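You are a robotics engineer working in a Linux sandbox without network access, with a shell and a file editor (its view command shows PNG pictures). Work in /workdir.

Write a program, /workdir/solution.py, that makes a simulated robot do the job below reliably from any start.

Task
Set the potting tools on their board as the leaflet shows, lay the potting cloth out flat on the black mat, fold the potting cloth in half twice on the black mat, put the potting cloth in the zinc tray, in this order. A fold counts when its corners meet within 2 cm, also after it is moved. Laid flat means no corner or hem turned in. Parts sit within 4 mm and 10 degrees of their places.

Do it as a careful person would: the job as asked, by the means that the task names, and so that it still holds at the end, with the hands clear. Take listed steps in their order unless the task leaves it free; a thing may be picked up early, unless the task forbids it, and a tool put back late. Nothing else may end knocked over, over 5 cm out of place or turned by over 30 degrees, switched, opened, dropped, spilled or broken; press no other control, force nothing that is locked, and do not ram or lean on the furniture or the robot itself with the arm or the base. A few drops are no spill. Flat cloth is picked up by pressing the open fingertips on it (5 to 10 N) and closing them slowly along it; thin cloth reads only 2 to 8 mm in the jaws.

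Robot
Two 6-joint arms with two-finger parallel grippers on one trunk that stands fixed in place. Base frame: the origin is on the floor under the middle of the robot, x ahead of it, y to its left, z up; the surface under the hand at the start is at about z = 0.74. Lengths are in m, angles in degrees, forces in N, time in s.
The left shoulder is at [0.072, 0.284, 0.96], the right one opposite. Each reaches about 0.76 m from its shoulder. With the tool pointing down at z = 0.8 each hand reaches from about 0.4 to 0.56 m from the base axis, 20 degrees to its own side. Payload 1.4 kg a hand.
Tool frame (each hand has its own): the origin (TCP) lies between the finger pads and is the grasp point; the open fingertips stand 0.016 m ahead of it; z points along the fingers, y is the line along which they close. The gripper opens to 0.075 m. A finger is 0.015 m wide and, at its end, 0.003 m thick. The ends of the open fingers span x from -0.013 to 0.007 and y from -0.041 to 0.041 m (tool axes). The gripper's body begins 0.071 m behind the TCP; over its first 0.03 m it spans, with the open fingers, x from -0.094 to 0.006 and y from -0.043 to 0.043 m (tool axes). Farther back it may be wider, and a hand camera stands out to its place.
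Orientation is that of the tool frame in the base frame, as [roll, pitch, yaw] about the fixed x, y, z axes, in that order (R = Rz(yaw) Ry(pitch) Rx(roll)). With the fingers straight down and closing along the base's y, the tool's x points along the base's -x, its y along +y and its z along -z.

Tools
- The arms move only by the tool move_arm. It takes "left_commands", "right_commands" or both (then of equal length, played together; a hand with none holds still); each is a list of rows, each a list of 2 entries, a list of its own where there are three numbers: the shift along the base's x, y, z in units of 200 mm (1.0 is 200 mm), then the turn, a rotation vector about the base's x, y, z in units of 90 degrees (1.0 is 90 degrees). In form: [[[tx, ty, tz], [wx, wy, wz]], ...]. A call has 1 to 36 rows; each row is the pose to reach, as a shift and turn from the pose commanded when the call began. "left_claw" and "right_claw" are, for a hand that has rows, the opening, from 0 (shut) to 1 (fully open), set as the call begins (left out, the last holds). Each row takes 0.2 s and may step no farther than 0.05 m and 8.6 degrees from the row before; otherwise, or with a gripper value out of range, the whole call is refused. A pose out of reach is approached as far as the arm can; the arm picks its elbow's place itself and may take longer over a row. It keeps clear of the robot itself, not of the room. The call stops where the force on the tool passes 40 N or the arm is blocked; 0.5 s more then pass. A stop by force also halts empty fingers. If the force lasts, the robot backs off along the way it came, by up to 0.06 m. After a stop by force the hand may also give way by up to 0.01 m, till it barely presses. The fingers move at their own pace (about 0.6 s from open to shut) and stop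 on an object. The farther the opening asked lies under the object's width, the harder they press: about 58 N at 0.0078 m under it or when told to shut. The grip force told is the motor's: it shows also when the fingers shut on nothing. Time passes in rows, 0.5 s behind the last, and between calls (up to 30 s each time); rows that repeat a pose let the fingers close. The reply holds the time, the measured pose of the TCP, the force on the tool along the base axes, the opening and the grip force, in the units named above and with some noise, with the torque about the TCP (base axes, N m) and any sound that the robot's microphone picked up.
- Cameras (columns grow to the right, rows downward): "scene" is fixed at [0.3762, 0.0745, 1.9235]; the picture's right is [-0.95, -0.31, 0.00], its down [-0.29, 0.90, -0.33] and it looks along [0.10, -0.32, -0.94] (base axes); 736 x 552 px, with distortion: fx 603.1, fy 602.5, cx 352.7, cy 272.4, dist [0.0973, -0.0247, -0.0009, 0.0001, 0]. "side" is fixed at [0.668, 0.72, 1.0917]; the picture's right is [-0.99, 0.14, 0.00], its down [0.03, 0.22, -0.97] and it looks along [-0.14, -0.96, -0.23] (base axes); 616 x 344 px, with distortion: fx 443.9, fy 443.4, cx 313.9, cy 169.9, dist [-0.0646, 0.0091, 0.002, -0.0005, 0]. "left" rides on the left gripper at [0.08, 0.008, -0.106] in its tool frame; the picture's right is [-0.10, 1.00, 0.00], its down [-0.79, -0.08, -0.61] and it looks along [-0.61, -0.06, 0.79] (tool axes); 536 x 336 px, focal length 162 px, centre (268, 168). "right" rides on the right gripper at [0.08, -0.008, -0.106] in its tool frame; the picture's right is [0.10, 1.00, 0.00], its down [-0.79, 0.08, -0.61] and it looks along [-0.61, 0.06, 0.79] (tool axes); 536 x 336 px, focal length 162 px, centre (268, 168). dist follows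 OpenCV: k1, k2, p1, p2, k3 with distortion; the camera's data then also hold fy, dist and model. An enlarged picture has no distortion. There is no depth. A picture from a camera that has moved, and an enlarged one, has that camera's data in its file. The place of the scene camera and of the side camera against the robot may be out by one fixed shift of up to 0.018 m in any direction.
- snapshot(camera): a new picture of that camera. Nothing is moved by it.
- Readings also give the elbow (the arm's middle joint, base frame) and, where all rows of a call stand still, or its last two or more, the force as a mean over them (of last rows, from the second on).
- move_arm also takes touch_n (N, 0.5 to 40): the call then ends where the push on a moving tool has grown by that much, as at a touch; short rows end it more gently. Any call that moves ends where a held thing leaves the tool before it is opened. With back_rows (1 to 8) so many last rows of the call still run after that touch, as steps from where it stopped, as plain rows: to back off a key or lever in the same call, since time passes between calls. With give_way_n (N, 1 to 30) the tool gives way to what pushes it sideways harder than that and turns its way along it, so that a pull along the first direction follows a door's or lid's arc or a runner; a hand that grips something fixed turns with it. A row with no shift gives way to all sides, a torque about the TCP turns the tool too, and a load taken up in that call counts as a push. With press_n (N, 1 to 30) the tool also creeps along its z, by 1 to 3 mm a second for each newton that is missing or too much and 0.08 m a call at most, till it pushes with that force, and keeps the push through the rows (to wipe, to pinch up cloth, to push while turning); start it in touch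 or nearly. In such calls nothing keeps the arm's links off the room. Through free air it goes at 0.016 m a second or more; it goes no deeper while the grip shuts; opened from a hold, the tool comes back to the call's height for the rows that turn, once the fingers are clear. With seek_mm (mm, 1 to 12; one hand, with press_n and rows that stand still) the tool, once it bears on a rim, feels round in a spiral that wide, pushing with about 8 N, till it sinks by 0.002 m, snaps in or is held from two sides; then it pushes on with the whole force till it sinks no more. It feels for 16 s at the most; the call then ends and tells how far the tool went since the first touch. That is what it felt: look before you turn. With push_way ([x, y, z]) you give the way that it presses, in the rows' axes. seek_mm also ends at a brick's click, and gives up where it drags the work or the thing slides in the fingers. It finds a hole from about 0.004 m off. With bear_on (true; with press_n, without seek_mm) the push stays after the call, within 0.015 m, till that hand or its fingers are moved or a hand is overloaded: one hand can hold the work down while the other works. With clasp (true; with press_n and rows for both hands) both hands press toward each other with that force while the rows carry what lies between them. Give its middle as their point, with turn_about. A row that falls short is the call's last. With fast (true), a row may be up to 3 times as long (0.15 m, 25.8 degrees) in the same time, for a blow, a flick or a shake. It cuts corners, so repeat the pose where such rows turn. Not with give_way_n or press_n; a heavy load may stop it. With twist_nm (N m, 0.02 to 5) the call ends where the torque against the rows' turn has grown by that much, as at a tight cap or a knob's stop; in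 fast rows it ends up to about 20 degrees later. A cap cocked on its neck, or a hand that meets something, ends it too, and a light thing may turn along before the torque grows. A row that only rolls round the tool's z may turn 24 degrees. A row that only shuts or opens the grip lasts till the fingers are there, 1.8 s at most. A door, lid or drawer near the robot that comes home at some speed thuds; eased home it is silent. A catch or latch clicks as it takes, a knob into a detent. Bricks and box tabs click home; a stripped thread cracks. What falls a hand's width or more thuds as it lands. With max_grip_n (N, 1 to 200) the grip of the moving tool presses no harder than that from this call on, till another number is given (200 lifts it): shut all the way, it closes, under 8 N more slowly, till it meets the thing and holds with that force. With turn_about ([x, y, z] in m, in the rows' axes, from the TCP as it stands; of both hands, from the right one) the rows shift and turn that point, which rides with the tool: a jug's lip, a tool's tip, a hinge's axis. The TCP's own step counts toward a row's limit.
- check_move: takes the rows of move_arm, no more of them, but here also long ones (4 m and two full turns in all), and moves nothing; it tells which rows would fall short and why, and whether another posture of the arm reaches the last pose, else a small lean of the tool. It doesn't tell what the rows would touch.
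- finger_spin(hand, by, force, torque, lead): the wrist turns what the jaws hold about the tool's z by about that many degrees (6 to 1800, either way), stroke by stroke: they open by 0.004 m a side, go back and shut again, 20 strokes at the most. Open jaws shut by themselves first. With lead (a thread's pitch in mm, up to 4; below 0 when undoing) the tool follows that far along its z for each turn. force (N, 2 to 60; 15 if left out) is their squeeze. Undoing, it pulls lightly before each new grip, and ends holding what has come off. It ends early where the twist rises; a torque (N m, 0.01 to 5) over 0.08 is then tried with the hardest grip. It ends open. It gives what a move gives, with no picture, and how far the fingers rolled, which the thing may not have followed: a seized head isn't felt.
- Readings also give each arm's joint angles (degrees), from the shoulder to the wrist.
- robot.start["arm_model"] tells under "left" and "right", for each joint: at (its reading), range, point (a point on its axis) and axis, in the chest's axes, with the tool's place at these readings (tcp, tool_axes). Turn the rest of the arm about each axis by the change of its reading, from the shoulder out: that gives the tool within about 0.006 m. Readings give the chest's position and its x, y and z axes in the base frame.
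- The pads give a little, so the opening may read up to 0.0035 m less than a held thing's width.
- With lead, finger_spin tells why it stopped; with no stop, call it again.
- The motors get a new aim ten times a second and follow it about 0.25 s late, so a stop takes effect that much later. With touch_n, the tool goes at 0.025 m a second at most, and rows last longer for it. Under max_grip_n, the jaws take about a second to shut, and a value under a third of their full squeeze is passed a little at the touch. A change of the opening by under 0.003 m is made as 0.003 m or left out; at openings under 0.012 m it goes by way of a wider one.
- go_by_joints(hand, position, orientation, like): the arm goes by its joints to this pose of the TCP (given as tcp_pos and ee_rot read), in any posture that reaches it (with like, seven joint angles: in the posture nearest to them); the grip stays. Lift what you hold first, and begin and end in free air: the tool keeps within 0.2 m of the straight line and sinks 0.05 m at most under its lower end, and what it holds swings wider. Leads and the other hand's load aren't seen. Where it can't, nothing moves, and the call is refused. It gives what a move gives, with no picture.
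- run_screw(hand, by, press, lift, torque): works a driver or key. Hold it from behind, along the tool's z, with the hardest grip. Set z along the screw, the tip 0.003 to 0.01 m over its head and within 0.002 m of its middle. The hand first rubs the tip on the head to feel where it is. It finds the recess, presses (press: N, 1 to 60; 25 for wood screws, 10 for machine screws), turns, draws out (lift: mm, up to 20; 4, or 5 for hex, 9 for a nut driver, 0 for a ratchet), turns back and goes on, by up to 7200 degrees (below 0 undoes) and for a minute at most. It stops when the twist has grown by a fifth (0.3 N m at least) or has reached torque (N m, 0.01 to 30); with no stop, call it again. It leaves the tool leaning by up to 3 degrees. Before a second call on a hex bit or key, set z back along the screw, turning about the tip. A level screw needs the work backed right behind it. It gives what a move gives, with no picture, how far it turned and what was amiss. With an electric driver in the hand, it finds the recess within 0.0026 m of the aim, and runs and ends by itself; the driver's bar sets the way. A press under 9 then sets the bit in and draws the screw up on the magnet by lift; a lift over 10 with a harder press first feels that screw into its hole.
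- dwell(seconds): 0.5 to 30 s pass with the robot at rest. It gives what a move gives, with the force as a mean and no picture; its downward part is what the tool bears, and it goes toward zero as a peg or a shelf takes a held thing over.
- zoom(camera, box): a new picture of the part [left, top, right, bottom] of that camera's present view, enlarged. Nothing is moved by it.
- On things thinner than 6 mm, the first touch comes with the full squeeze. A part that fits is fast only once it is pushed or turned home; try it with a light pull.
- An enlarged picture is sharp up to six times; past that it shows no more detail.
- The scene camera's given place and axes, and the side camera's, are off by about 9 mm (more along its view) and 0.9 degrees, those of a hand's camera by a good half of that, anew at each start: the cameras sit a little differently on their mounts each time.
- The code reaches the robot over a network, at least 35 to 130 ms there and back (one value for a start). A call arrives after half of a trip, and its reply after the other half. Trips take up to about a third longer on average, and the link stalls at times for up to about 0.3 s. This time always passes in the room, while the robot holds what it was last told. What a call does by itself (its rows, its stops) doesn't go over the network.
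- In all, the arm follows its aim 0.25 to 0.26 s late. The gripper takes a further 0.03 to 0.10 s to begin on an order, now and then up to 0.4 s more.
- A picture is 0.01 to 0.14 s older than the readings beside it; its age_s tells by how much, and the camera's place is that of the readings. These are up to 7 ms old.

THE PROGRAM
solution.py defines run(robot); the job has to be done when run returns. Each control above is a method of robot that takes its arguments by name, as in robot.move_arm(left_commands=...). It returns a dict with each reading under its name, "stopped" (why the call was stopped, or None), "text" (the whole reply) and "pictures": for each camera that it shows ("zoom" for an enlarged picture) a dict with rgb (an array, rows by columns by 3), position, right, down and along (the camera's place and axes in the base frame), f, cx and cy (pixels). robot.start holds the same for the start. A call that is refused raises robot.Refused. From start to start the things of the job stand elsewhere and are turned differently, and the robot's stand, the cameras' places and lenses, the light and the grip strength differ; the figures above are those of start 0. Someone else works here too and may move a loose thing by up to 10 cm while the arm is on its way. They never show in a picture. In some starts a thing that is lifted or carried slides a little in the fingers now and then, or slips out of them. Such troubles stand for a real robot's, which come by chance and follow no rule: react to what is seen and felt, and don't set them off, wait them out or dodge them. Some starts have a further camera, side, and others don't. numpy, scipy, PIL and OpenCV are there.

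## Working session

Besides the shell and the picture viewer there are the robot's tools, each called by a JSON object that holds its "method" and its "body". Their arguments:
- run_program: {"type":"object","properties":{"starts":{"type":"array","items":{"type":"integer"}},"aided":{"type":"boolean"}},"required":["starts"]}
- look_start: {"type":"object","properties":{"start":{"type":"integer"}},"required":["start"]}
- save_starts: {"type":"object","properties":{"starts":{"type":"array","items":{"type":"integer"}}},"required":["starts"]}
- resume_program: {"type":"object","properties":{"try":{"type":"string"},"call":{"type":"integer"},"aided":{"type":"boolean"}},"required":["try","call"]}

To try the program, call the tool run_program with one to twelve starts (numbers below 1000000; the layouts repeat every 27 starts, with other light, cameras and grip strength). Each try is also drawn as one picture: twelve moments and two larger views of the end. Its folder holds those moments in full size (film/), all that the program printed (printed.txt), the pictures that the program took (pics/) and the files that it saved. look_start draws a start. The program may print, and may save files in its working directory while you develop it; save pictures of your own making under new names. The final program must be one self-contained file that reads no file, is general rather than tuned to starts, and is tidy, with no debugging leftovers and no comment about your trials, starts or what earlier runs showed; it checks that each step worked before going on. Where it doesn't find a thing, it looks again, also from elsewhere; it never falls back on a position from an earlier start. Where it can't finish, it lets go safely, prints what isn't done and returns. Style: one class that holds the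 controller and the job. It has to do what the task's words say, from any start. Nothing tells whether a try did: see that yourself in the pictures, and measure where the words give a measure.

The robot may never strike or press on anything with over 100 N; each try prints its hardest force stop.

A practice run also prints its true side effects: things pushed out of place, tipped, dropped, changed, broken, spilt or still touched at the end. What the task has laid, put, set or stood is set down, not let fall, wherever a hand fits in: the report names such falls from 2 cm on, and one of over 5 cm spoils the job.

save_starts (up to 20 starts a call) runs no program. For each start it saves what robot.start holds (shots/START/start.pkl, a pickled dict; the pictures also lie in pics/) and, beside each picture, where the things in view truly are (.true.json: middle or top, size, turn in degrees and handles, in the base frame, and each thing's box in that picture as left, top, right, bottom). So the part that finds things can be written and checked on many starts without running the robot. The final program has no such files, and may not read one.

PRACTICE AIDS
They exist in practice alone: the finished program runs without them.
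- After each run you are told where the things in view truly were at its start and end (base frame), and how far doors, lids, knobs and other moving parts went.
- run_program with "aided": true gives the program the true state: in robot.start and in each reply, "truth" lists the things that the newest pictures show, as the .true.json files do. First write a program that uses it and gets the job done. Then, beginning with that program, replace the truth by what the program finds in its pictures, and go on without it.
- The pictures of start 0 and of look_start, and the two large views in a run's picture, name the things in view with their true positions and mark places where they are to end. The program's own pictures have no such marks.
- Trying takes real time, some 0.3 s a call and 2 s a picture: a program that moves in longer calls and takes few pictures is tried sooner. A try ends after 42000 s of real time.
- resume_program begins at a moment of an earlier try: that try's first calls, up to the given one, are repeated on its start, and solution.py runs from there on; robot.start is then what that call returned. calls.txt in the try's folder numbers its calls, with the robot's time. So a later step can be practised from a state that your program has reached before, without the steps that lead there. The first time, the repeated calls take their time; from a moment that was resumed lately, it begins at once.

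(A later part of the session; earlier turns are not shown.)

{"method": "run_program", "body": {"starts": [60,79,63,66], "aided": true}}

```text
start 60: the program ran to its end; ended at 760 s after 936 calls; force stops 0; side effects: none; picture: runs/085_start60/film.png
truly, at the start (base frame, m): tool board middle [0.202, 0.525, 0.751], turned -40.0 degrees; red mini spade middle [0.477, 0.034, 0.755], turned -43.0 degrees; yellow mini rake middle [0.587, 0.152, 0.756], turned -43.0 degrees; blue mini brush middle [0.438, -0.004, 0.755], turned -43.0 degrees; purple mini dibber middle [0.55, 0.113, 0.755], turned -43.0 degrees; white mini fork middle [0.514, 0.072, 0.755], turned -43.0 degrees; squeeze bottle middle [0.583, -0.044, 0.808], turned -133.0 degrees; air blower middle [0.532, -0.098, 0.801], turned -133.0 degrees; sealed powder tub middle [0.634, 0.01, 0.768], turned -133.0 degrees; twine spool middle [0.685, 0.064, 0.77], turned -133.0 degrees; potting cloth middle [0.408, 0.31, 0.766], its own corners [[0.274, 0.296, 0.743], [0.392, 0.304, 0.743], [0.561, 0.289, 0.743], [0.351, 0.321, 0.77]], 19% lying open; black mat top [0.379, 0.308, 0.742], turned -45.0 degrees; kit tray top [0.547, 0.042, 0.745], turned -133.0 degrees
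truly, at the end (base frame, m): tool board middle [0.177, 0.547, 0.751], turned -39.0 degrees; red mini spade middle [0.474, 0.029, 0.755], turned -43.0 degrees; yellow mini rake middle [0.584, 0.149, 0.756], turned -43.0 degrees; blue mini brush middle [0.126, 0.497, 0.764], turned -40.0 degrees; purple mini dibber middle [0.152, 0.529, 0.764], turned -40.0 degrees; white mini fork middle [0.178, 0.557, 0.764], turned -40.0 degrees; squeeze bottle middle [0.231, 0.68, 0.812], turned -37.0 degrees; air blower middle [0.295, 0.627, 0.805], turned -38.0 degrees; sealed powder tub middle [0.187, 0.626, 0.772], turned -134.0 degrees; twine spool middle [0.25, 0.572, 0.774], turned -38.0 degrees; potting cloth middle [0.408, 0.31, 0.766], its own corners [[0.274, 0.296, 0.743], [0.392, 0.304, 0.743], [0.561, 0.289, 0.743], [0.351, 0.321, 0.77]], 19% lying open; kit tray top [0.543, 0.037, 0.745], turned -133.0 degrees; leaflet middle [0.326, 0.829, 0.873], turned -43.0 degrees

start 79: the program ran to its end; ended at 1962 s after 1254 calls; force stops 0; side effects: none; picture: runs/085_start79/film.png
truly, at the start (base frame, m): tool board middle [0.403, 0.68, 0.75], turned -60.0 degrees; red mini spade middle [0.622, -0.174, 0.754], turned 124.0 degrees; yellow mini rake middle [0.488, -0.265, 0.755], turned 125.0 degrees; blue mini brush middle [0.668, -0.145, 0.754], turned 124.0 degrees; purple mini dibber middle [0.534, -0.235, 0.754], turned 124.0 degrees; white mini fork middle [0.577, -0.204, 0.754], turned 124.0 degrees; squeeze bottle middle [0.536, -0.075, 0.808], turned 34.0 degrees; air blower middle [0.597, -0.034, 0.802], turned 34.0 degrees; sealed powder tub middle [0.474, -0.116, 0.769], turned 34.0 degrees; twine spool middle [0.413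, -0.157, 0.77], turned 34.0 degrees; potting cloth middle [0.411, 0.271, 0.766], its own corners [[0.296, 0.319, 0.745], [0.404, 0.267, 0.743], [0.534, 0.191, 0.743], [0.336, 0.323, 0.762]], 19% lying open; black mat top [0.386, 0.25, 0.742], turned -90.0 degrees; kit tray top [0.552, -0.166, 0.745], turned 34.0 degrees; zinc tray middle [0.552, -0.166, 0.749], turned 34.0 degrees
truly, at the end (base frame, m): tool board middle [0.403, 0.68, 0.75], turned -60.0 degrees; red mini spade middle [0.272, 0.612, 0.763], turned -60.0 degrees; yellow mini rake middle [0.306, 0.631, 0.764], turned -61.0 degrees; blue mini brush middle [0.341, 0.652, 0.763], turned -60.0 degrees; purple mini dibber middle [0.376, 0.671, 0.763], turned -60.0 degrees; white mini fork middle [0.411, 0.689, 0.763], turned -60.0 degrees; squeeze bottle middle [0.501, 0.785, 0.811], turned -59.0 degrees; air blower middle [0.544, 0.711, 0.804], turned -61.0 degrees; sealed powder tub middle [0.441, 0.75, 0.772], turned -61.0 degrees; twine spool middle [0.482, 0.677, 0.773], turned -59.0 degrees; potting cloth middle [0.541, -0.171, 0.749], its own corners [[0.426, -0.103, 0.748], [0.441, -0.097, 0.75], [0.442, -0.118, 0.753], [0.429, -0.107, 0.746]], 27% lying open; black mat top [0.386, 0.25, 0.742], turned -90.0 degrees; kit tray top [0.549, -0.169, 0.745], turned 33.0 degrees

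start 63: the program ran to its end; ended at 2090 s after 1469 calls; force stops 0; side effects: none; picture: runs/085_start63/film.png
truly, at the start (base frame, m): tool board middle [0.521, 0.43, 0.752], turned 169.0 degrees; red mini spade middle [0.52, -0.365, 0.753], turned 73.0 degrees; yellow mini rake middle [0.365, -0.318, 0.754], turned 73.0 degrees; blue mini brush middle [0.571, -0.383, 0.753], turned 73.0 degrees; purple mini dibber middle [0.416, -0.334, 0.753], turned 73.0 degrees; white mini fork middle [0.469, -0.349, 0.753], turned 73.0 degrees; squeeze bottle middle [0.543, -0.236, 0.807], turned -17.0 degrees; air blower middle [0.613, -0.258, 0.8], turned -17.0 degrees; sealed powder tub middle [0.472, -0.214, 0.767], turned -17.0 degrees; twine spool middle [0.401, -0.191, 0.769], turned -17.0 degrees; potting cloth middle [0.445, 0.136, 0.766], its own corners [[0.351, 0.218, 0.743], [0.434, 0.151, 0.743], [0.53, 0.026, 0.744], [0.39, 0.205, 0.759]], 19% lying open; kit tray top [0.482, -0.306, 0.744], turned -17.0 degrees; zinc tray middle [0.482, -0.306, 0.748], turned -17.0 degrees
truly, at the end (base frame, m): tool board middle [0.533, 0.451, 0.751], turned 174.0 degrees; red mini spade middle [0.556, 0.602, 0.763], turned 174.0 degrees; yellow mini rake middle [0.553, 0.562, 0.765], turned 174.0 degrees; blue mini brush middle [0.547, 0.519, 0.764], turned 174.0 degrees; purple mini dibber middle [0.542, 0.479, 0.764], turned 174.0 degrees; white mini fork middle [0.538, 0.441, 0.764], turned 174.0 degrees; squeeze bottle middle [0.561, 0.314, 0.813], turned 174.0 degrees; air blower middle [0.478, 0.322, 0.806], turned 175.0 degrees; sealed powder tub middle [0.568, 0.382, 0.773], turned 174.0 degrees; twine spool middle [0.486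, 0.391, 0.775], turned 177.0 degrees; potting cloth middle [0.477, -0.304, 0.748], its own corners [[0.421, -0.186, 0.747], [0.428, -0.186, 0.747], [0.416, -0.205, 0.755], [0.419, -0.193, 0.745]], 27% lying open; black mat top [0.486, 0.15, 0.742], turned -90.0 degrees; kit tray top [0.482, -0.306, 0.744], turned -17.0 degrees

start 66: the program ran to its end; ended at 1994 s after 1269 calls; force stops 0; side effects: none; picture: runs/085_start66/film.png
truly, at the start (base frame, m): tool board middle [0.394, 0.416, 0.751], turned 128.0 degrees; red mini spade middle [0.436, -0.219, 0.754], turned -123.0 degrees; yellow mini rake middle [0.574, -0.305, 0.755], turned -123.0 degrees; blue mini brush middle [0.392, -0.188, 0.755], turned -123.0 degrees; purple mini dibber middle [0.528, -0.276, 0.754], turned -123.0 degrees; white mini fork middle [0.482, -0.249, 0.754], turned -123.0 degrees; squeeze bottle middle [0.381, -0.339, 0.808], turned 147.0 degrees; air blower middle [0.318, -0.299, 0.801], turned 147.0 degrees; sealed powder tub middle [0.443, -0.378, 0.768], turned 147.0 degrees; twine spool middle [0.505, -0.418, 0.769], turned 147.0 degrees; potting cloth middle [0.521, 0.046, 0.768], its own corners [[0.431, 0.112, 0.759], [0.511, 0.044, 0.743], [0.631, -0.031, 0.746], [0.46, 0.081, 0.789]], 18% lying open; black mat top [0.436, 0.1, 0.742], turned -90.0 degrees; kit tray top [0.457, -0.287, 0.745], turned 147.0 degrees; zinc tray middle [0.457, -0.287, 0.749], turned 147.0 degrees
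truly, at the end (base frame, m): tool board middle [0.408, 0.445, 0.751], turned 119.0 degrees; red mini spade middle [0.541, 0.511, 0.764], turned 119.0 degrees; yellow mini rake middle [0.505, 0.492, 0.765], turned 119.0 degrees; blue mini brush middle [0.472, 0.471, 0.764], turned 118.0 degrees; purple mini dibber middle [0.439, 0.453, 0.764], turned 119.0 degrees; white mini fork middle [0.4, 0.434, 0.764], turned 119.0 degrees; squeeze bottle middle [0.308, 0.344, 0.813], turned 119.0 degrees; air blower middle [0.27, 0.416, 0.805], turned 119.0 degrees; sealed powder tub middle [0.369, 0.375, 0.773], turned 117.0 degrees; twine spool middle [0.33, 0.449, 0.774], turned 171.0 degrees; potting cloth middle [0.452, -0.287, 0.748], its own corners [[0.424, -0.17, 0.747], [0.425, -0.167, 0.754], [0.429, -0.161, 0.753], [0.432, -0.164, 0.747]], 27% lying open; black mat top [0.436, 0.1, 0.742], turned -90.0 degrees; kit tray top [0.455, -0.287, 0.745], turned 149.0 degrees
```

```bash
cd /workdir; python seq.py runs/085_*; for s in 79 63 66; do echo == $s; grep -E "^(ITEMS|FOLD|PACKET|TRAYED|END|UNDONE|CRASH|INTERR|STRIP)|   (tow|laid|rises|fold:|hems)" runs/085_start$s/dev.txt | cut -c1-330; done
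```

```text
085_start60 
085_start63  [items 1255]|.19(0.9,0.4)s25|.18(0.5,0.4)s29|.36(1.0,1.0)s21|.70(1.0,1.0)s21|.60(1.0,0.7)s44|.59(1.0,1.0)s34~85~11~20~6 [flat 1774] [fold1 1824] [strip 1906] [fold2 1972]
085_start66  [items 910]|.18(0.0,0.0)s27|.35(1.0,1.0)s22~139|.76(1.0,1.0)s30|.78(1.0,1.0)s32|.70(1.0,1.0)s32~127~39~39~39~39~40~37~34~46~37~36~39~41~44|.93(1.0,1.0)s34~47~8~8~3 [flat 1681] [fold1 1728] [strip 1789] [fold2 1856]
085_start79  [items 1157]|.19(0.9,0.0)s17|.41(1.0,1.0)s22~83~57~59~46~62~58~53~52~43~27~21|.98(1.0,1.0)s36|.79(1.0,1.0)s35~59~6~6 [flat 1667] [fold1 1711] [strip 1777] [fold2 1846]
== 79
ITEMS ['[ 2.7  1.6 -0.8] -1 tilt 0', '[ 1.1  1.4 -0.8] 1 tilt 0', '[ 1.1  0.9 -0.8] 1 tilt 0', '[ 1.4  1.9 -0.3] -1 tilt 0', '[ 2.2  0.4 -0.8] 0 tilt 0', '[ 2.3  1.1 -0.8] 0 tilt 0', '[ 1.7  1.3 -1.8] 0 tilt 4', '[ 1.4  1.1 -0.8] -1 tilt 0', '[-0.1  1.6 -0.8] 0 tilt 1'] intr -0.040 -0.019 [-0. -0. -0.] [-0.015  0.022  0.   ]
   rises [ 3. -3.  1. -3.] [1, 1, 1, 1] [0.2  0.58 0.6  0.22]
   fold: grip 87 mid [0.389 0.247] way 177 [0.  0.1 7.2] tilt [29, 22, 23] [22, 7, 23] open None {}
   hems moved [-15. -21.  22.  21.] [0.0025, 0.0025]
   laid {'03': [-1, 1, 2], '12': [2, -1, 2]}
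FOLD 024_fold1 share 0.513 {'03': [-1, 1, 2], '12': [3, 0, 2]} top 0.747 t 1710 n 1109
STRIP 025_strip share 0.518 flaw 2 [377, 191, 382, 192] [2, 1, 2, 2] 0 facing 178 here 71.2/68.7 best 2.4/1.6 swing 90 by [-0.01  -0.094] {'03': [-1, 1, 2], '12': [3, 0, 2]}
STRIP 026_strip share 0.518 flaw 2 [379, 191, 382, 192] [1, 1, 2, 2] 1 facing -157 here 71.3/68.8 best 2.3/1.6 swing 59 by [-0.072 -0.053] {'03': [-1, 1, 2], '12': [3, 2, 2]}
STRIP 027_strip share 0.518 flaw 2 [380, 191, 382, 191] [2, 2, 2, 1] 1 facing -133 here 2.9/1.4 best 2.1/1.6 swing 40 by [-0.011 -0.058] {'03': [-2, 0, 1], '12': [2, 2, 2]}
STRIP 028_strip share 0.515 flaw 3 [375, 191, 383, 192] [3, 1, 2, 1] 2 facing -124 here 2.8/1.4 best 2.0/1.6 swing 29 by [ 0.006 -0.045] {'03': [-2, 0, 1], '12': [1, 3, 2]}
   fold: grip 55 mid [0.389 0.177] way 145 [0.7 0.6 7.2] tilt [61, 61, 41] [39, 39, 3] open ['left'] {'03': [-2, 0, 1], '12': [1, 3, 2]}
   hems moved [ 18.  19. -18. -21.] [0.0053, 0.0032]
   laid LAYERS s [5, -3, 0, 5] out [2, -3, 0, -7] z [6, 3, 3, 1] MAX 11 ADJ 11
FOLD 031_fold2 share 0.260 LAYERS s [4, -3, 0, 5] out [3, -3, 0, -7] z [6, 3, 3, 1] MAX 11 ADJ 11 top 0.767 t 1845 n 1184
PACKET 032_packet share 0.266 [192, 190, 194, 198] swing 105 LAYERS s [4, -3, 0, 5] out [3, -3, 0, -7] z [6, 3, 3, 1] MAX 11 ADJ 11
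PACKET 033_packet share 0.267 [189, 192, 192, 201] swing 39 LAYERS s [4, -3, 0, -4] out [-4, 1, 0, -8] z [7, 3, 3, 1] MAX 11 ADJ 11
PACKET 034_packet share 0.268 [191, 193, 192, 200] swing 5 LAYERS s [3, -2, 0, -8] out [-7, 3, 0, -4] z [6, 3, 3, 1] MAX 12 ADJ 12
   tow 0.5493773720080178 right size [0.191 0.193 0.192 0.2  ]
   tow grip 0.0019
   laid LAYERS s [-17, -14, 0, -2] out [-12, 8, 0, -5] z [10, 7, 10, 4] MAX 20 ADJ 20
TRAYED 036_tray share 0.264 margin 10 LAYERS s [-17, -13, 0, -2] out [-12, 9, 0, -3] z [10, 7, 10, 4] MAX 21 ADJ 21 t 1914 n 1225
TRAYED 037_tray share 0.266 margin 25 LAYERS s [-22, -9, 0, -5] out [-4, 13, 0, -2] z [10, 6, 5, 3] MAX 23 ADJ 21 t 1935 n 1237
UNDONE []
END ['[ 2.7  1.6 -0.8] -1 tilt 0', '[ 1.1  1.4 -0.8] 1 tilt 0', '[ 1.1  0.9 -0.8] 1 tilt 0', '[ 1.4  1.9 -0.3] -1 tilt 0', '[ 2.2  0.4 -0.8] 0 tilt 0', '[ 2.3  1.1 -0.8] 0 tilt 0', '[ 1.7  1.3 -1.8] 0 tilt 4', '[ 1.4  1.1 -0.8] -1 tilt 0', '[-0.1  1.6 -0.8] 0 tilt 1'] [-0. -0. -0.] [ 0.003 -0.     0.   ] LAYERS s [-22, -9, 0, -5
== 63
ITEMS ['[ 0.1 -1.   1.2] 1 tilt 0', '[ 1.7 -1.6  1.2] -0 tilt 0', '[ 0.4 -0.3  0.2] 3 tilt 0', '[ 1.  -1.   0.7] -0 tilt 0', '[ 0.9 -0.5  0.2] -0 tilt 0', '[1.9 1.2 0.2] -0 tilt 89', '[1.6 0.9 0.2] -0 tilt 0', '[-0.9 -2.5 -0.8] -0 tilt 0', '[ 0.3 -2.5 -0.8] -0 tilt 0'] intr 0.030 -0.040 [-0.004 -0.098  0.   ] [0. 0. 0.]
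   rises [10.  5.  4. -3.] [6, 1, 1, 1] [0.3  0.67 0.68 0.3 ]
   fold: grip 88 mid [0.398 0.123] way 178 [0.  0.4 6.8] tilt [22, 22, 23] [29, 22, 30] open None {}
   hems moved [-18. -22.  23.  24.] [0.0025, 0.0025]
   laid {'03': [1, -2, 2], '12': [1, -1, 1]}
FOLD 016_fold1 share 0.513 {'03': [1, -2, 2], '12': [1, 0, 1]} top 0.749 t 1822 n 1315
STRIP 017_strip share 0.517 flaw 1 [380, 192, 378, 191] [1, 1, 1, 1] 0 facing 178 here 103.0/100.8 best 2.4/1.7 swing 90 by [ 0.065 -0.066] {'03': [1, -2, 2], '12': [1, 0, 1]}
STRIP 018_strip share 0.516 flaw 4 [379, 191, 381, 191] [2, 1, 1, 1] 5 facing -155 here 72.3/70.2 best 2.2/1.7 swing 59 by [ 0.016 -0.05 ] {'03': [1, -2, 2], '12': [2, 1, 2]}
STRIP 019_strip share 0.509 flaw 10 [380, 193, 366, 192] [3, 1, 3, 1] 4 facing -146 here 72.4/70.4 best 2.2/1.6 swing 50 by [-0.013 -0.042] {'03': [2, -1, 2], '12': [2, 1, 3]}
STRIP 020_strip share 0.514 flaw 4 [378, 190, 382, 191] [1, 1, 1, 1] 6 facing -130 here 2.9/1.5 best 2.1/1.6 swing 29 by [ 0.011 -0.029] {'03': [1, -1, 2], '12': [1, 2, 2]}
   fold: grip 48 mid [0.412 0.109] way 138 [1.  1.  7.4] tilt [46, 46, 39] [39, 39, 11] open ['left'] {'03': [1, -1, 2], '12': [1, 2, 2]}
   hems moved [ 16.  16. -17. -19.] [0.0058, 0.0031]
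   laid LAYERS s [13, -1, 0, 10] out [-1, -6, 0, -6] z [10, 3, 2, 1] MAX 16 ADJ 16
FOLD 023_fold2 share 0.262 LAYERS s [13, -1, 0, 10] out [1, -4, 0, -6] z [9, 3, 2, 1] MAX 16 ADJ 16 top 0.759 t 1971 n 1395
PACKET 024_packet share 0.267 [190, 191, 193, 202] swing 98 LAYERS s [13, -1, 0, 10] out [1, -4, 0, -6] z [9, 3, 2, 1] MAX 16 ADJ 16
PACKET 025_packet share 0.267 [188, 191, 193, 203] swing 48 LAYERS s [12, -4, 0, 2] out [-9, -3, 0, -11] z [10, 3, 2, 1] MAX 18 ADJ 18
PACKET 026_packet share 0.266 [190, 189, 192, 201] swing 11 LAYERS s [6, -6, 0, -5] out [-16, 1, 0, -10] z [10, 3, 2, 1] MAX 22 ADJ 22
   tow 0.373604016245336 right size [0.19  0.189 0.192 0.201]
   tow grip 0.0032
   laid LAYERS s [-1, -6, 0, -1] out [-19, 2, 0, -7] z [13, 6, 5, 3] MAX 23 ADJ 23
TRAYED 028_tray share 0.257 margin 6 LAYERS s [-1, -6, 0, 0] out [-20, 1, 0, -8] z [13, 5, 5, 3] MAX 23 ADJ 23 t 2046 n 1437
TRAYED 029_tray share 0.258 margin 42 LAYERS s [-9, -5, 0, -3] out [-18, 5, 0, -7] z [13, 5, 5, 3] MAX 24 ADJ 24 t 2066 n 1450
UNDONE []
END ['[ 0.2 -2.   1.2] 1 tilt 0', '[ 0.8 -2.7  1.2] -0 tilt 0', '[-0.5 -1.4  1.2] 3 tilt 0', '[ 1.  -1.   0.7] -0 tilt 0', '[-0.  -1.6  0.2] -0 tilt 0', '[2.  0.2 0.2] -0 tilt 90', '[ 1.7 -0.1  0.2] -0 tilt 0', '[-0.8 -3.5 -0.8] -0 tilt 0', '[-0.6 -3.6 -0.8] -0 tilt 0'] [-0.012 -0.022  0.   ] [-0.003  0.003  0.   ] LAYERS s [-9,
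== 66
ITEMS ['[-0.8 -0.8  0.2] 1 tilt 0', '[ 2.1 -0.   1.2] -0 tilt 0', '[-0.8  1.2  0.2] 53 tilt 0', '[-0.6  1.5  0.7] -2 tilt 0', '[-0.2  0.9  0.2] -0 tilt 0', '[ 0.1 -2.3  0.2] -0 tilt 90', '[ 0.2 -0.3 -0.8] -0 tilt 0', '[ 1.7  0.7 -0.8] -0 tilt 0', '[ 0.5  1.3 -0.8] -0 tilt 0'] intr 0.012 -0.024 [ 0.017 -0.074 -0.   ] [0.037 0.07 
   rises [4. 1. 3. 0.] [1, 1, 1, 1] [0.23 0.61 0.63 0.25]
   fold: grip 87 mid [0.431 0.095] way 177 [0.  0.  7.5] tilt [22, 14, 15] [29, 22, 30] open None {}
   hems moved [ 22.  19. -23. -23.] [0.0024, 0.0024]
   laid {'03': [-3, 1, -2], '12': [2, -2, -2]}
FOLD 031_fold1 share 0.512 {'03': [-3, 1, -2], '12': [2, -2, -1]} top 0.749 t 1727 n 1107
STRIP 032_strip share 0.517 flaw 2 [380, 190, 378, 192] [1, 1, 2, 2] 3 facing 178 here 72.8/70.9 best 2.0/1.6 swing 80 by [-0.015 -0.084] {'03': [-3, 1, -2], '12': [2, -2, -1]}
STRIP 033_strip share 0.518 flaw 2 [381, 190, 380, 192] [1, 1, 2, 1] 2 facing -155 here 72.7/70.9 best 2.1/1.6 swing 80 by [-0.048 -0.055] {'03': [-3, -1, -2], '12': [2, -2, -1]}
STRIP 034_strip share 0.516 flaw 2 [381, 190, 380, 191] [1, 1, 2, 1] 0 facing -131 here 2.2/1.4 best 1.8/1.6 swing 50 by [-0.    -0.014] {'03': [-1, -1, -2], '12': [2, 0, -1]}
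   fold: grip 48 mid [0.375 0.123] way 138 [ 0.8  0.6 10.8] tilt [54, 46, 32] [31, 24, -5] open ['left'] {'03': [-1, -1, -2], '12': [2, 0, -1]}
   hems moved [ 16.  17. -17. -17.] [0.0053, 0.0032]
   laid LAYERS s [4, -2, 0, 10] out [7, 6, 0, 2] z [8, 7, 2, 1] MAX 13 ADJ 11
FOLD 037_fold2 share 0.260 LAYERS s [5, -2, 0, 9] out [7, 6, 0, 1] z [8, 7, 2, 1] MAX 13 ADJ 10 top 0.761 t 1855 n 1175
PACKET 038_packet share 0.265 [192, 186, 196, 199] swing 92 LAYERS s [5, -2, 0, 9] out [7, 6, 0, 1] z [8, 7, 2, 1] MAX 13 ADJ 10
PACKET 039_packet share 0.261 [189, 184, 196, 198] swing 43 LAYERS s [11, 3, 0, 8] out [0, 5, 0, -6] z [7, 7, 2, 1] MAX 13 ADJ 10
PACKET 040_packet share 0.262 [191, 185, 194, 199] swing 4 LAYERS s [9, 6, 0, 2] out [-7, 2, 0, -10] z [7, 7, 2, 1] MAX 13 ADJ 10
   tow 0.3090175082062095 right size [0.191 0.185 0.194 0.199]
   tow grip 0.0049
   laid LAYERS s [3, 3, 0, 3] out [-5, 1, 0, -8] z [10, 9, 3, 3] MAX 11 ADJ 9
TRAYED 042_tray share 0.256 margin 24 LAYERS s [4, 3, 0, 3] out [-6, 1, 0, -8] z [10, 9, 3, 3] MAX 11 ADJ 9 t 1924 n 1218
TRAYED 043_tray share 0.257 margin 38 LAYERS s [3, 4, 0, 3] out [-7, 0, 0, -9] z [10, 9, 3, 3] MAX 11 ADJ 9 t 1941 n 1230
UNDONE []
END ['[ 0.5 -1.2  0.2] -0 tilt 0', '[3.1 0.4 1.2] -0 tilt 0', '[0.3 0.3 0.2] 52 tilt 0', '[0.7 2.  0.7] -2 tilt 0', '[0.3 1.3 0.2] -0 tilt 0', '[-0.  -2.   0.2] -0 tilt 90', '[ 0.2  1.  -0.8] -1 tilt 0', '[ 1.6  1.4 -0.8] -0 tilt 0', '[-0.3  0.7 -0.8] -0 tilt 0'] [-0.014 -0.029 -0.   ] [0.005 0.003 0.   ] LAYERS s [3, 4, 0, 2] o
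```

```bash
cd /workdir && grep -E "^(MOVE|=====|UNDONE|INTERR|CRASH)|shove|pull|haul" runs/085_start60/dev.txt | cut -c1-150 | uniq | head -70
```

```text
   shove left [-16.  37.   0.] cost 0.5 lean 23 share 1.00 153
   haul left [-21.  48.   0.] miss 2.5 [-0.  -0.   0.2  0.4  2.4 -0.2] [4.0, -0.7, -0.6]
MOVE air blower left seat cost 3.5 lean 33 h 0.851 to [0.29 0.62] t 99
===== air blower True TRUE [-0.2  1.5  0.2] 1 tilt 1
MOVE squeeze bottle left seat cost 2.5 lean 42 h 0.884 to [0.23 0.68] t 139
===== squeeze bottle True TRUE [0.1 0.3 0.2] 3 tilt 1
MOVE twine spool left seat cost 3.8 lean 42 h 0.841 to [0.24 0.57] t 181
===== twine spool True TRUE [-0.  -0.6  0.2] 1 tilt 1
MOVE powder tub left seat cost 2.7 lean 42 h 0.868 to [0.17 0.63] t 219
===== powder tub False TRUE [ 736.1 -195.7   -4.3] -94 tilt 0
MOVE powder tub None t 239
===== powder tub False TRUE [ 736.1 -195.7   -4.3] -94 tilt 0
MOVE powder tub left seat cost 3.7 lean 42 h 0.868 to [0.17 0.62] t 239
===== powder tub True TRUE [ 1.7  0.9 -0.3] -95 tilt 1
MOVE white fork None t 284
===== white fork False TRUE [ 566.9 -165.7   -9.8] -4 tilt 0
MOVE purple dibber left seat cost 2.6 lean -0 h 0.855 to [0.12 0.55] t 284
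===== purple dibber False TRUE [571.1 -71.3  -9.8] -4 tilt 0
MOVE white fork None t 303
===== white fork False TRUE [ 566.9 -165.7   -9.8] -4 tilt 0
MOVE purple dibber left seat cost 2.6 lean -0 h 0.855 to [0.12 0.55] t 303
===== purple dibber False TRUE [571.1 -71.3  -9.8] -4 tilt 0
MOVE white fork None t 322
===== white fork False TRUE [ 566.9 -165.7   -9.8] -4 tilt 0
MOVE purple dibber left seat cost 2.3 lean -0 h 0.855 to [0.12 0.55] t 322
===== purple dibber True TRUE [-0.1 -0.2 -0.8] -1 tilt 1
MOVE white fork left seat cost 6.9 lean -0 h 0.855 to [0.14 0.58] t 372
===== white fork False TRUE [ 566.5 -169.9   -9.8] -4 tilt 0
MOVE purple dibber None t 403
===== purple dibber False TRUE [-0.1 -0.2 -0.8] -1 tilt 1
MOVE white fork left seat cost 3.8 lean -0 h 0.882 to [0.14 0.58] t 403
===== white fork True TRUE [ 0.5 -2.  -0.8] -1 tilt 1
MOVE purple dibber None t 455
===== purple dibber False TRUE [-0.1 -0.2 -0.8] -1 tilt 1
MOVE blue brush left relay cost 4.9 lean 8 h 0.802 to [0.33 0.12] t 455
MOVE blue brush left seat cost 2.0 lean -8 h 0.883 to [0.09 0.52] t 498
===== blue brush True TRUE [ 0.3 -1.4 -0.8] -1 tilt 1
MOVE yellow rake None t 549
===== yellow rake False TRUE [574.3  58.1  -9.8] -4 tilt 0
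MOVE red spade None t 549
===== red spade False TRUE [563.4 -64.3  -9.8] -4 tilt 0
MOVE blue brush None t 549
===== blue brush False TRUE [ 0.3 -1.4 -0.8] -1 tilt 1
MOVE yellow rake None t 549
===== yellow rake False TRUE [574.3  58.1  -9.8] -4 tilt 0
MOVE red spade None t 549
===== red spade False TRUE [563.4 -64.3  -9.8] -4 tilt 0
MOVE blue brush None t 613
===== blue brush False TRUE [ 0.3 -1.4 -0.8] -1 tilt 1
MOVE yellow rake None t 613
===== yellow rake False TRUE [574.3  58.1  -9.8] -4 tilt 0
MOVE red spade None t 613
===== red spade False TRUE [563.4 -64.3  -9.8] -4 tilt 0
MOVE blue brush None t 613
===== blue brush False TRUE [ 0.3 -1.4 -0.8] -1 tilt 1
MOVE yellow rake None t 613
===== yellow rake False TRUE [574.3  58.1  -9.8] -4 tilt 0
MOVE red spade None t 613
===== red spade False TRUE [563.4 -64.3  -9.8] -4 tilt 0
MOVE blue brush None t 613
===== blue brush False TRUE [ 0.3 -1.4 -0.8] -1 tilt 1
MOVE yellow rake None t 613
===== yellow rake False TRUE [574.3  58.1  -9.8] -4 tilt 0
MOVE red spade None t 613
===== red spade False TRUE [563.4 -64.3  -9.8] -4 tilt 0
MOVE white fork None t 613
===== white fork False TRUE [ 0.5 -2.  -0.8] -1 tilt 1
MOVE purple dibber None t 692
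===== purple dibber False TRUE [-0.1 -0.2 -0.8] -1 tilt 1
MOVE blue brush None t 736
```

```bash
cd /workdir; python - <<'E'
import glob,re
for f in sorted(glob.glob('runs/0[5-9]*/dev.txt')):
    L=open(f).read().split('\n');r=[];h=None
    for l in L:
        if l.startswith('   ridge'): r.append(l.split()[-1][3:])
        if l.startswith('   hems moved'): h=l[14:]
        if l.startswith('   fold:'): r=[];fo=re.search(r'tilt.*open',l);fo=fo and fo[0][5:-5]
        if l.startswith('FOLD') and 'LAYERS' in l: print(f[5:-8],r[-3:],h,l[l.index('LAYERS')+7:l.index(' t ')],fo)
E
grep -n "RIDGE\b\|RIDGE_\|_FOLD =\|TOW_HEIGHT\|WIDE_GAP" src/[a-f]_*.py
```

```text
077_start17 [] [ 15.  17. -20. -22.] [0.0053, 0.0034] s [3, -4, 0, 11] out [2, -2, 0, 3] z [3, 2, 1, 1] MAX 16 ADJ 11 top 0.756 [46, 46, 26] [54, 46, 29]
078_start57 ['048', '055'] [ 17.  17. -18. -18.] [0.0055, 0.0031] s [5, -7, 0, 2] out [8, 0, 0, -3] z [5, 4, 3, 1] MAX 14 ADJ 14 top 0.764 [54, 54, 31] [39, 39, 11]
083_start17 ['04', '056'] [ 14.  14. -21. -18.] [0.0056, 0.0034] s [0, -7, 0, 3] out [-8, -5, 0, -8] z [5, 3, 2, 1] MAX 10 ADJ 8 top 0.762 [46, 46, 22] [46, 46, 29]
085_start63 ['05', '058'] [ 16.  16. -17. -19.] [0.0058, 0.0031] s [13, -1, 0, 10] out [1, -4, 0, -6] z [9, 3, 2, 1] MAX 16 ADJ 16 top 0.759 [46, 46, 39] [39, 39, 11]
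085_start66 ['046', '053'] [ 16.  17. -17. -17.] [0.0053, 0.0032] s [5, -2, 0, 9] out [7, 6, 0, 1] z [8, 7, 2, 1] MAX 13 ADJ 10 top 0.761 [54, 46, 32] [31, 24, -5]
085_start79 ['037', '053'] [ 18.  19. -18. -21.] [0.0053, 0.0032] s [4, -3, 0, 5] out [3, -3, 0, -7] z [6, 3, 3, 1] MAX 11 ADJ 11 top 0.767 [61, 61, 41] [39, 39, 3]
src/e_cloth_vision.py:10:OPEN_INSET, RIDGE_INSET, RIDGE_GAP = 0.022, 0.082, 0.036
src/e_cloth_vision.py:14:HALF_SIDE, RIDGE, EASY_REACH = CLOTH_SIDE / 2, 0.024, 0.52
src/e_cloth_vision.py:15:TOW_HEIGHT, PINCH_FORCE, WIDE_GAP, LEAFLET_FOOT = 0.035, 7, 0.06, (0.252, 0.11)
src/e_cloth_vision.py:22:FIRST_FOLD = ((0.24, 0.202, 0, 0), (0.22, 0.182, 0, 0), (0.14, 0.152, 0, 0), (0.105, 0.131, 0, 0), (0.065, 0.096, 0, 0),
src/e_cloth_vision.py:24:SECOND_FOLD = ((0.325, 0.208, 0.95, 0.24), (0.32, 0.188, 0.95, 0.24), (0.12, 0.141, 0.95, 0.24), (0.07, 0.094, 0.95, 0.17),
```

```bash
cd /workdir && cat > t113.py <<'E'
exec(open('vl.py').read())
ims=[];cols=int(sys.argv[1]);size=int(sys.argv[2])
for f in sys.argv[3:]:
    V=vload(f);half=.15
    g=plan_points(V.middle,half);P=(g-V.origin)/PLAN_STEP
    im=cv2.resize(sample(V.rgb,P),(size,size),interpolation=cv2.INTER_CUBIC)[::-1].copy()
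    for k,c in enumerate(V.C[np.argsort(-V.C[:,2])]):
        q=(c[:2]+V.off-V.middle+half)/(2*half)*size;cv2.circle(im,(int(q[0]),int(size-q[1])),2,[(255,0,0),(0,255,0),(0,200,255),(255,0,255)][k],-1)
    cv2.putText(im,f[5:-4].replace('_start','_'),(3,14),0,.45,(255,255,0),1);ims.append(im)
ims+=[ims[0]*0]*(-len(ims)%cols)
save('tmp/m.png',np.vstack([np.hstack(ims[i:i+cols]) for i in range(0,len(ims),cols)]))
E
python t113.py 5 330 $(for s in 63 79 66; do ls runs/085_start$s/v_*packet.pkl runs/085_start$s/v_*tray.pkl; done)
```

```text
(no output)
```

View /workdir/tmp/m.png

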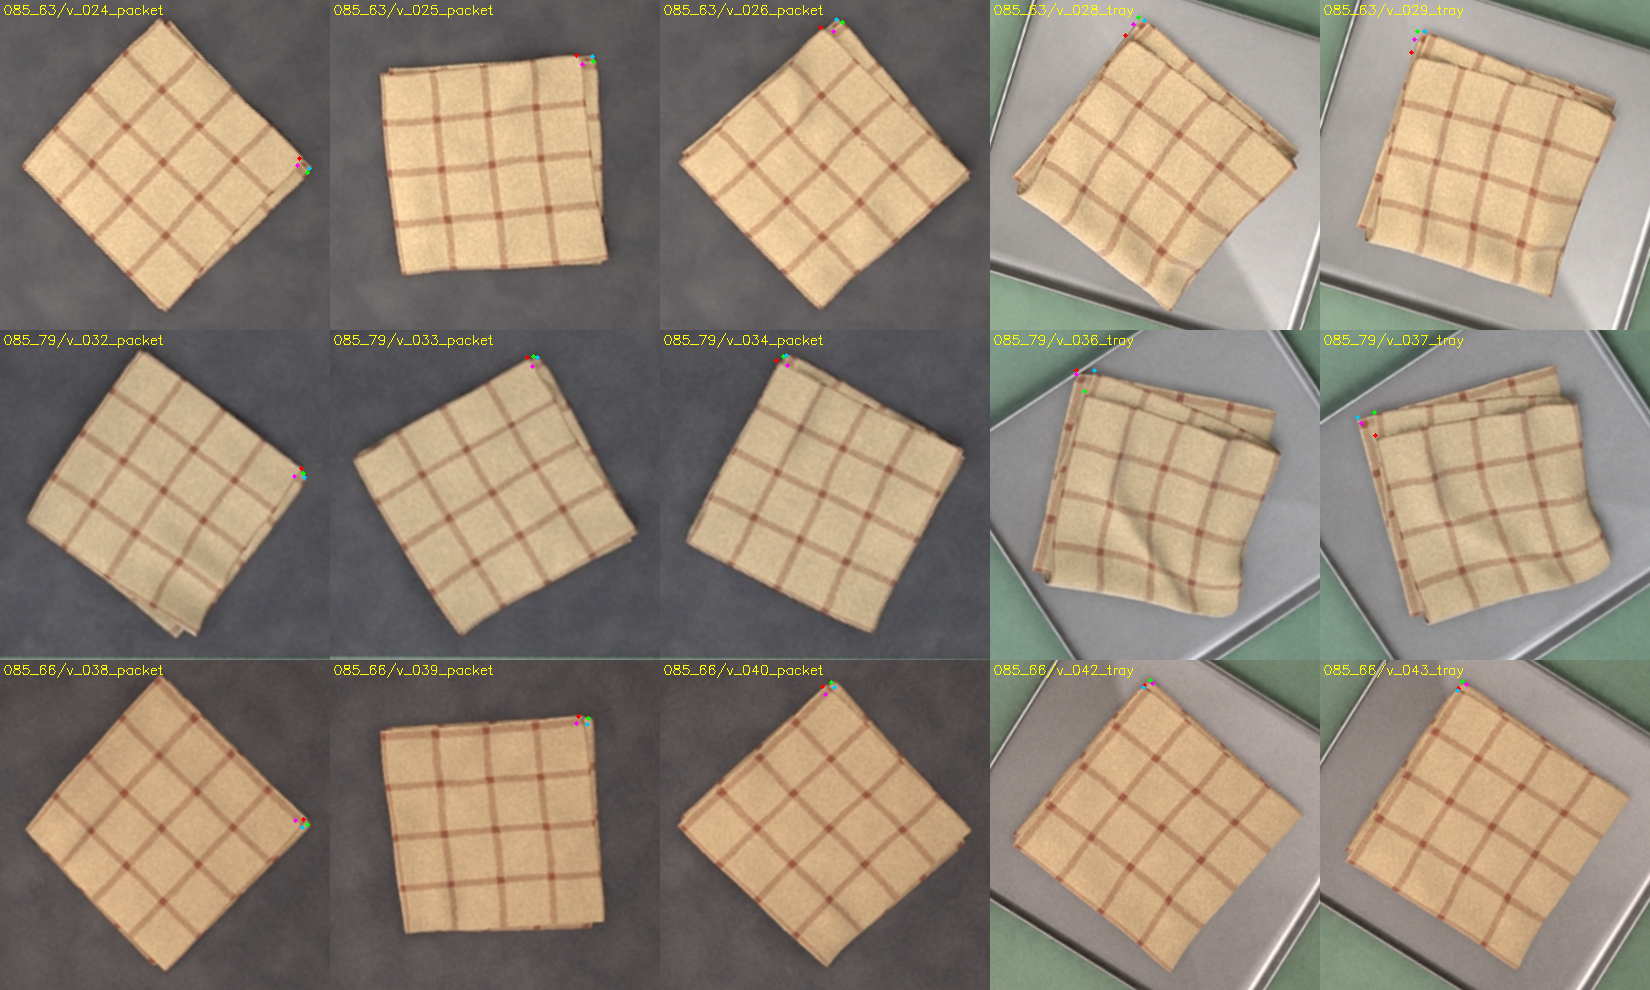

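```bash
cd /workdir && python - <<'E'
import glob,json,cv2,numpy as np,re
from PIL import Image
rows=[]
for s in (63,79,66):
    r=f'runs/085_start{s}';P=sorted(glob.glob(r+'/pics/*.png'),key=lambda f:int(f.split('/')[-1].split('_')[0]))
    z=[f for f in P if 'zoom' in f and json.load(open(f[:-4]+'.json'))['position'][2]<1.05][-1:]
    F=sorted(glob.glob(r+'/f_*.png'))[-1:];print(len(P),P[-1],z,F)
    ims=[np.array(Image.open(f).convert('RGB')) for f in z+F]
    im=np.hstack([cv2.resize(i,(round(i.shape[1]*330/i.shape[0]),330)) for i in ims]+[np.zeros((330,1500,3),np.uint8)])[:,:1500];rows.append(im)
Image.fromarray(np.vstack(rows)).save('tmp/m.png')
E
for s in 63 79 66; do grep -A4 "   tow 0" runs/085_start$s/dev.txt | grep shift; done; sed -n 8,26p src/e_cloth_vision.py; grep -n "^def oblong" -A22 src/e_cloth_vision.py; grep -h "tow grip" runs/*/dev.txt | tr '\n' ' '
```

```text
373 runs/085_start63/pics/1518_scene.png ['runs/085_start63/pics/1473_zoom.png'] ['runs/085_start63/f_001.png']
278 runs/085_start79/pics/1304_scene.png ['runs/085_start79/pics/1263_zoom.png'] ['runs/085_start79/f_001.png']
259 runs/085_start66/pics/1322_scene.png ['runs/085_start66/pics/1260_zoom.png'] ['runs/085_start66/f_001.png']
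   shift right [-0.4 -0.6] 0.98 known 0.75
   shift right [2.6 0.4] 0.97 known 0.81
   shift right [ 0.6 -1.9] 0.96 known 0.75
PLAN_STEP, SPOT_STEP = 0.001, 0.006
PINCH_GAP, FOLD_GAP, STROKE_GAP, HEM_INSET = 0.045, 0.05, 0.02, 0.014
OPEN_INSET, RIDGE_INSET, RIDGE_GAP = 0.022, 0.082, 0.036
FLAT_FLAW, HEAP_SHARE = 0.007, 0.22
# What a pinch is worth at so much from a corner. It leaves a lasting crease, which curls a corner that is too near.
CORNER_WORTH = ((0.03, 0.044, 0.052, 0.072, 0.085, 0.11), (-2.0, 0.0, 0.9, 1.0, 0.3, 0.0))
HALF_SIDE, RIDGE, EASY_REACH = CLOTH_SIDE / 2, 0.024, 0.52
TOW_HEIGHT, PINCH_FORCE, WIDE_GAP, LEAFLET_FOOT = 0.035, 7, 0.06, (0.252, 0.11)
# How the fingertips land outspread cloth: how far from their last place and how high they are, how far each hand pulls outward, and
# how far the fingers are tilted ahead. Only when the cloth is taut does the hem in front of the hands come to lie forward.
LANDING = ((-0.09, 0.12, 0.02, 0.45), (-0.01, 0.07, 0.02, 0.45), (0.014, 0.05, 0.02, 0.45), (0.012, 0.03, 0.02, 0.45),
           (0.0, 0.005, 0.02, 0.45), (0.0, 0.005, 0.0, 0.45))
# How the fingertips lay down cloth that hangs from a crease: how far from their last place and how high they are, how far the fingers
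# are tilted toward the trailing cloth, and how the crease slants. Four layers fan out as they hang; a long, slanted drag gathers them.
FIRST_FOLD = ((0.24, 0.202, 0, 0), (0.22, 0.182, 0, 0), (0.14, 0.152, 0, 0), (0.105, 0.131, 0, 0), (0.065, 0.096, 0, 0),
              (0.02, 0.037, 0.8, 0), (0.0, 0.0095, 0.8, 0))
SECOND_FOLD = ((0.325, 0.208, 0.95, 0.24), (0.32, 0.188, 0.95, 0.24), (0.12, 0.141, 0.95, 0.24), (0.07, 0.094, 0.95, 0.17),
               (0.02, 0.035, 0.73, 0), (0.0, 0.01, 0.73, 0))

205:def oblong(view, closed):
206-    """The folded cloth's corners, anticlockwise from the edge that about faces a direction; its sides; and how far it is from a rectangle."""
207-    corners = hem_corners(view)
208-    corners = np.roll(corners, -int(np.argmax([across(unit(a - b)) @ closed for a, b in zip(corners, np.roll(corners, -1, 0))])), 0)
209-    sides = np.roll(corners, -1, 0) - corners
210-    marks = corners[:, None] + np.linspace(0.08, 0.92, 25)[:, None] * sides[:, None]
211-    skew = abs(norm(corners[0] - corners[2]) - norm(corners[1] - corners[3]))
212-    return NS(corners=corners, middle=corners.mean(0), sides=np.linalg.norm(sides, axis=1), facing=across(unit(sides[2] - sides[0])),
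213-              ragged=cKDTree(view.outline).query(marks)[0].max(1), skew=skew)
214-
215-
216-def towed(corners, point, by):
217-    """Where a flat thing with these corners goes when it is drawn at a point, and how far it turns."""
218-    swing, spread = 0.0, 0.28 * ((corners - corners.mean(0)) ** 2).sum(1).mean()
219-    for _ in range(5):
220-        arm = point - corners.mean(0)
221-        step = across(arm) @ by / 5 / (spread + arm @ arm)
222-        corners, point, swing = point + by / 5 + (corners - point) @ turn(step * UP)[:2, :2].T, point + by / 5, swing + step
223-    return corners, swing
   tow grip 0.0053    tow grip 0.0041    tow grip 0.005    tow grip 0.0051    tow grip 0.005    tow grip 0.0047    tow grip 0.0045    tow grip 0.0    tow grip 0.0    tow grip 0.0016    tow grip 0.0045    tow grip 0.0    tow grip 0.0    tow grip 0.0007    tow grip 0.0    tow grip 0.0    tow grip 0.0011    tow grip 0.0    tow grip 0.0    tow grip 0.0    tow grip 0.0    tow grip 0.0    tow grip 0.0007    tow grip 0.0007    tow grip 0.0    tow grip 0.0022    tow grip 0.0032    tow grip 0.0049    tow grip 0.0019 
```

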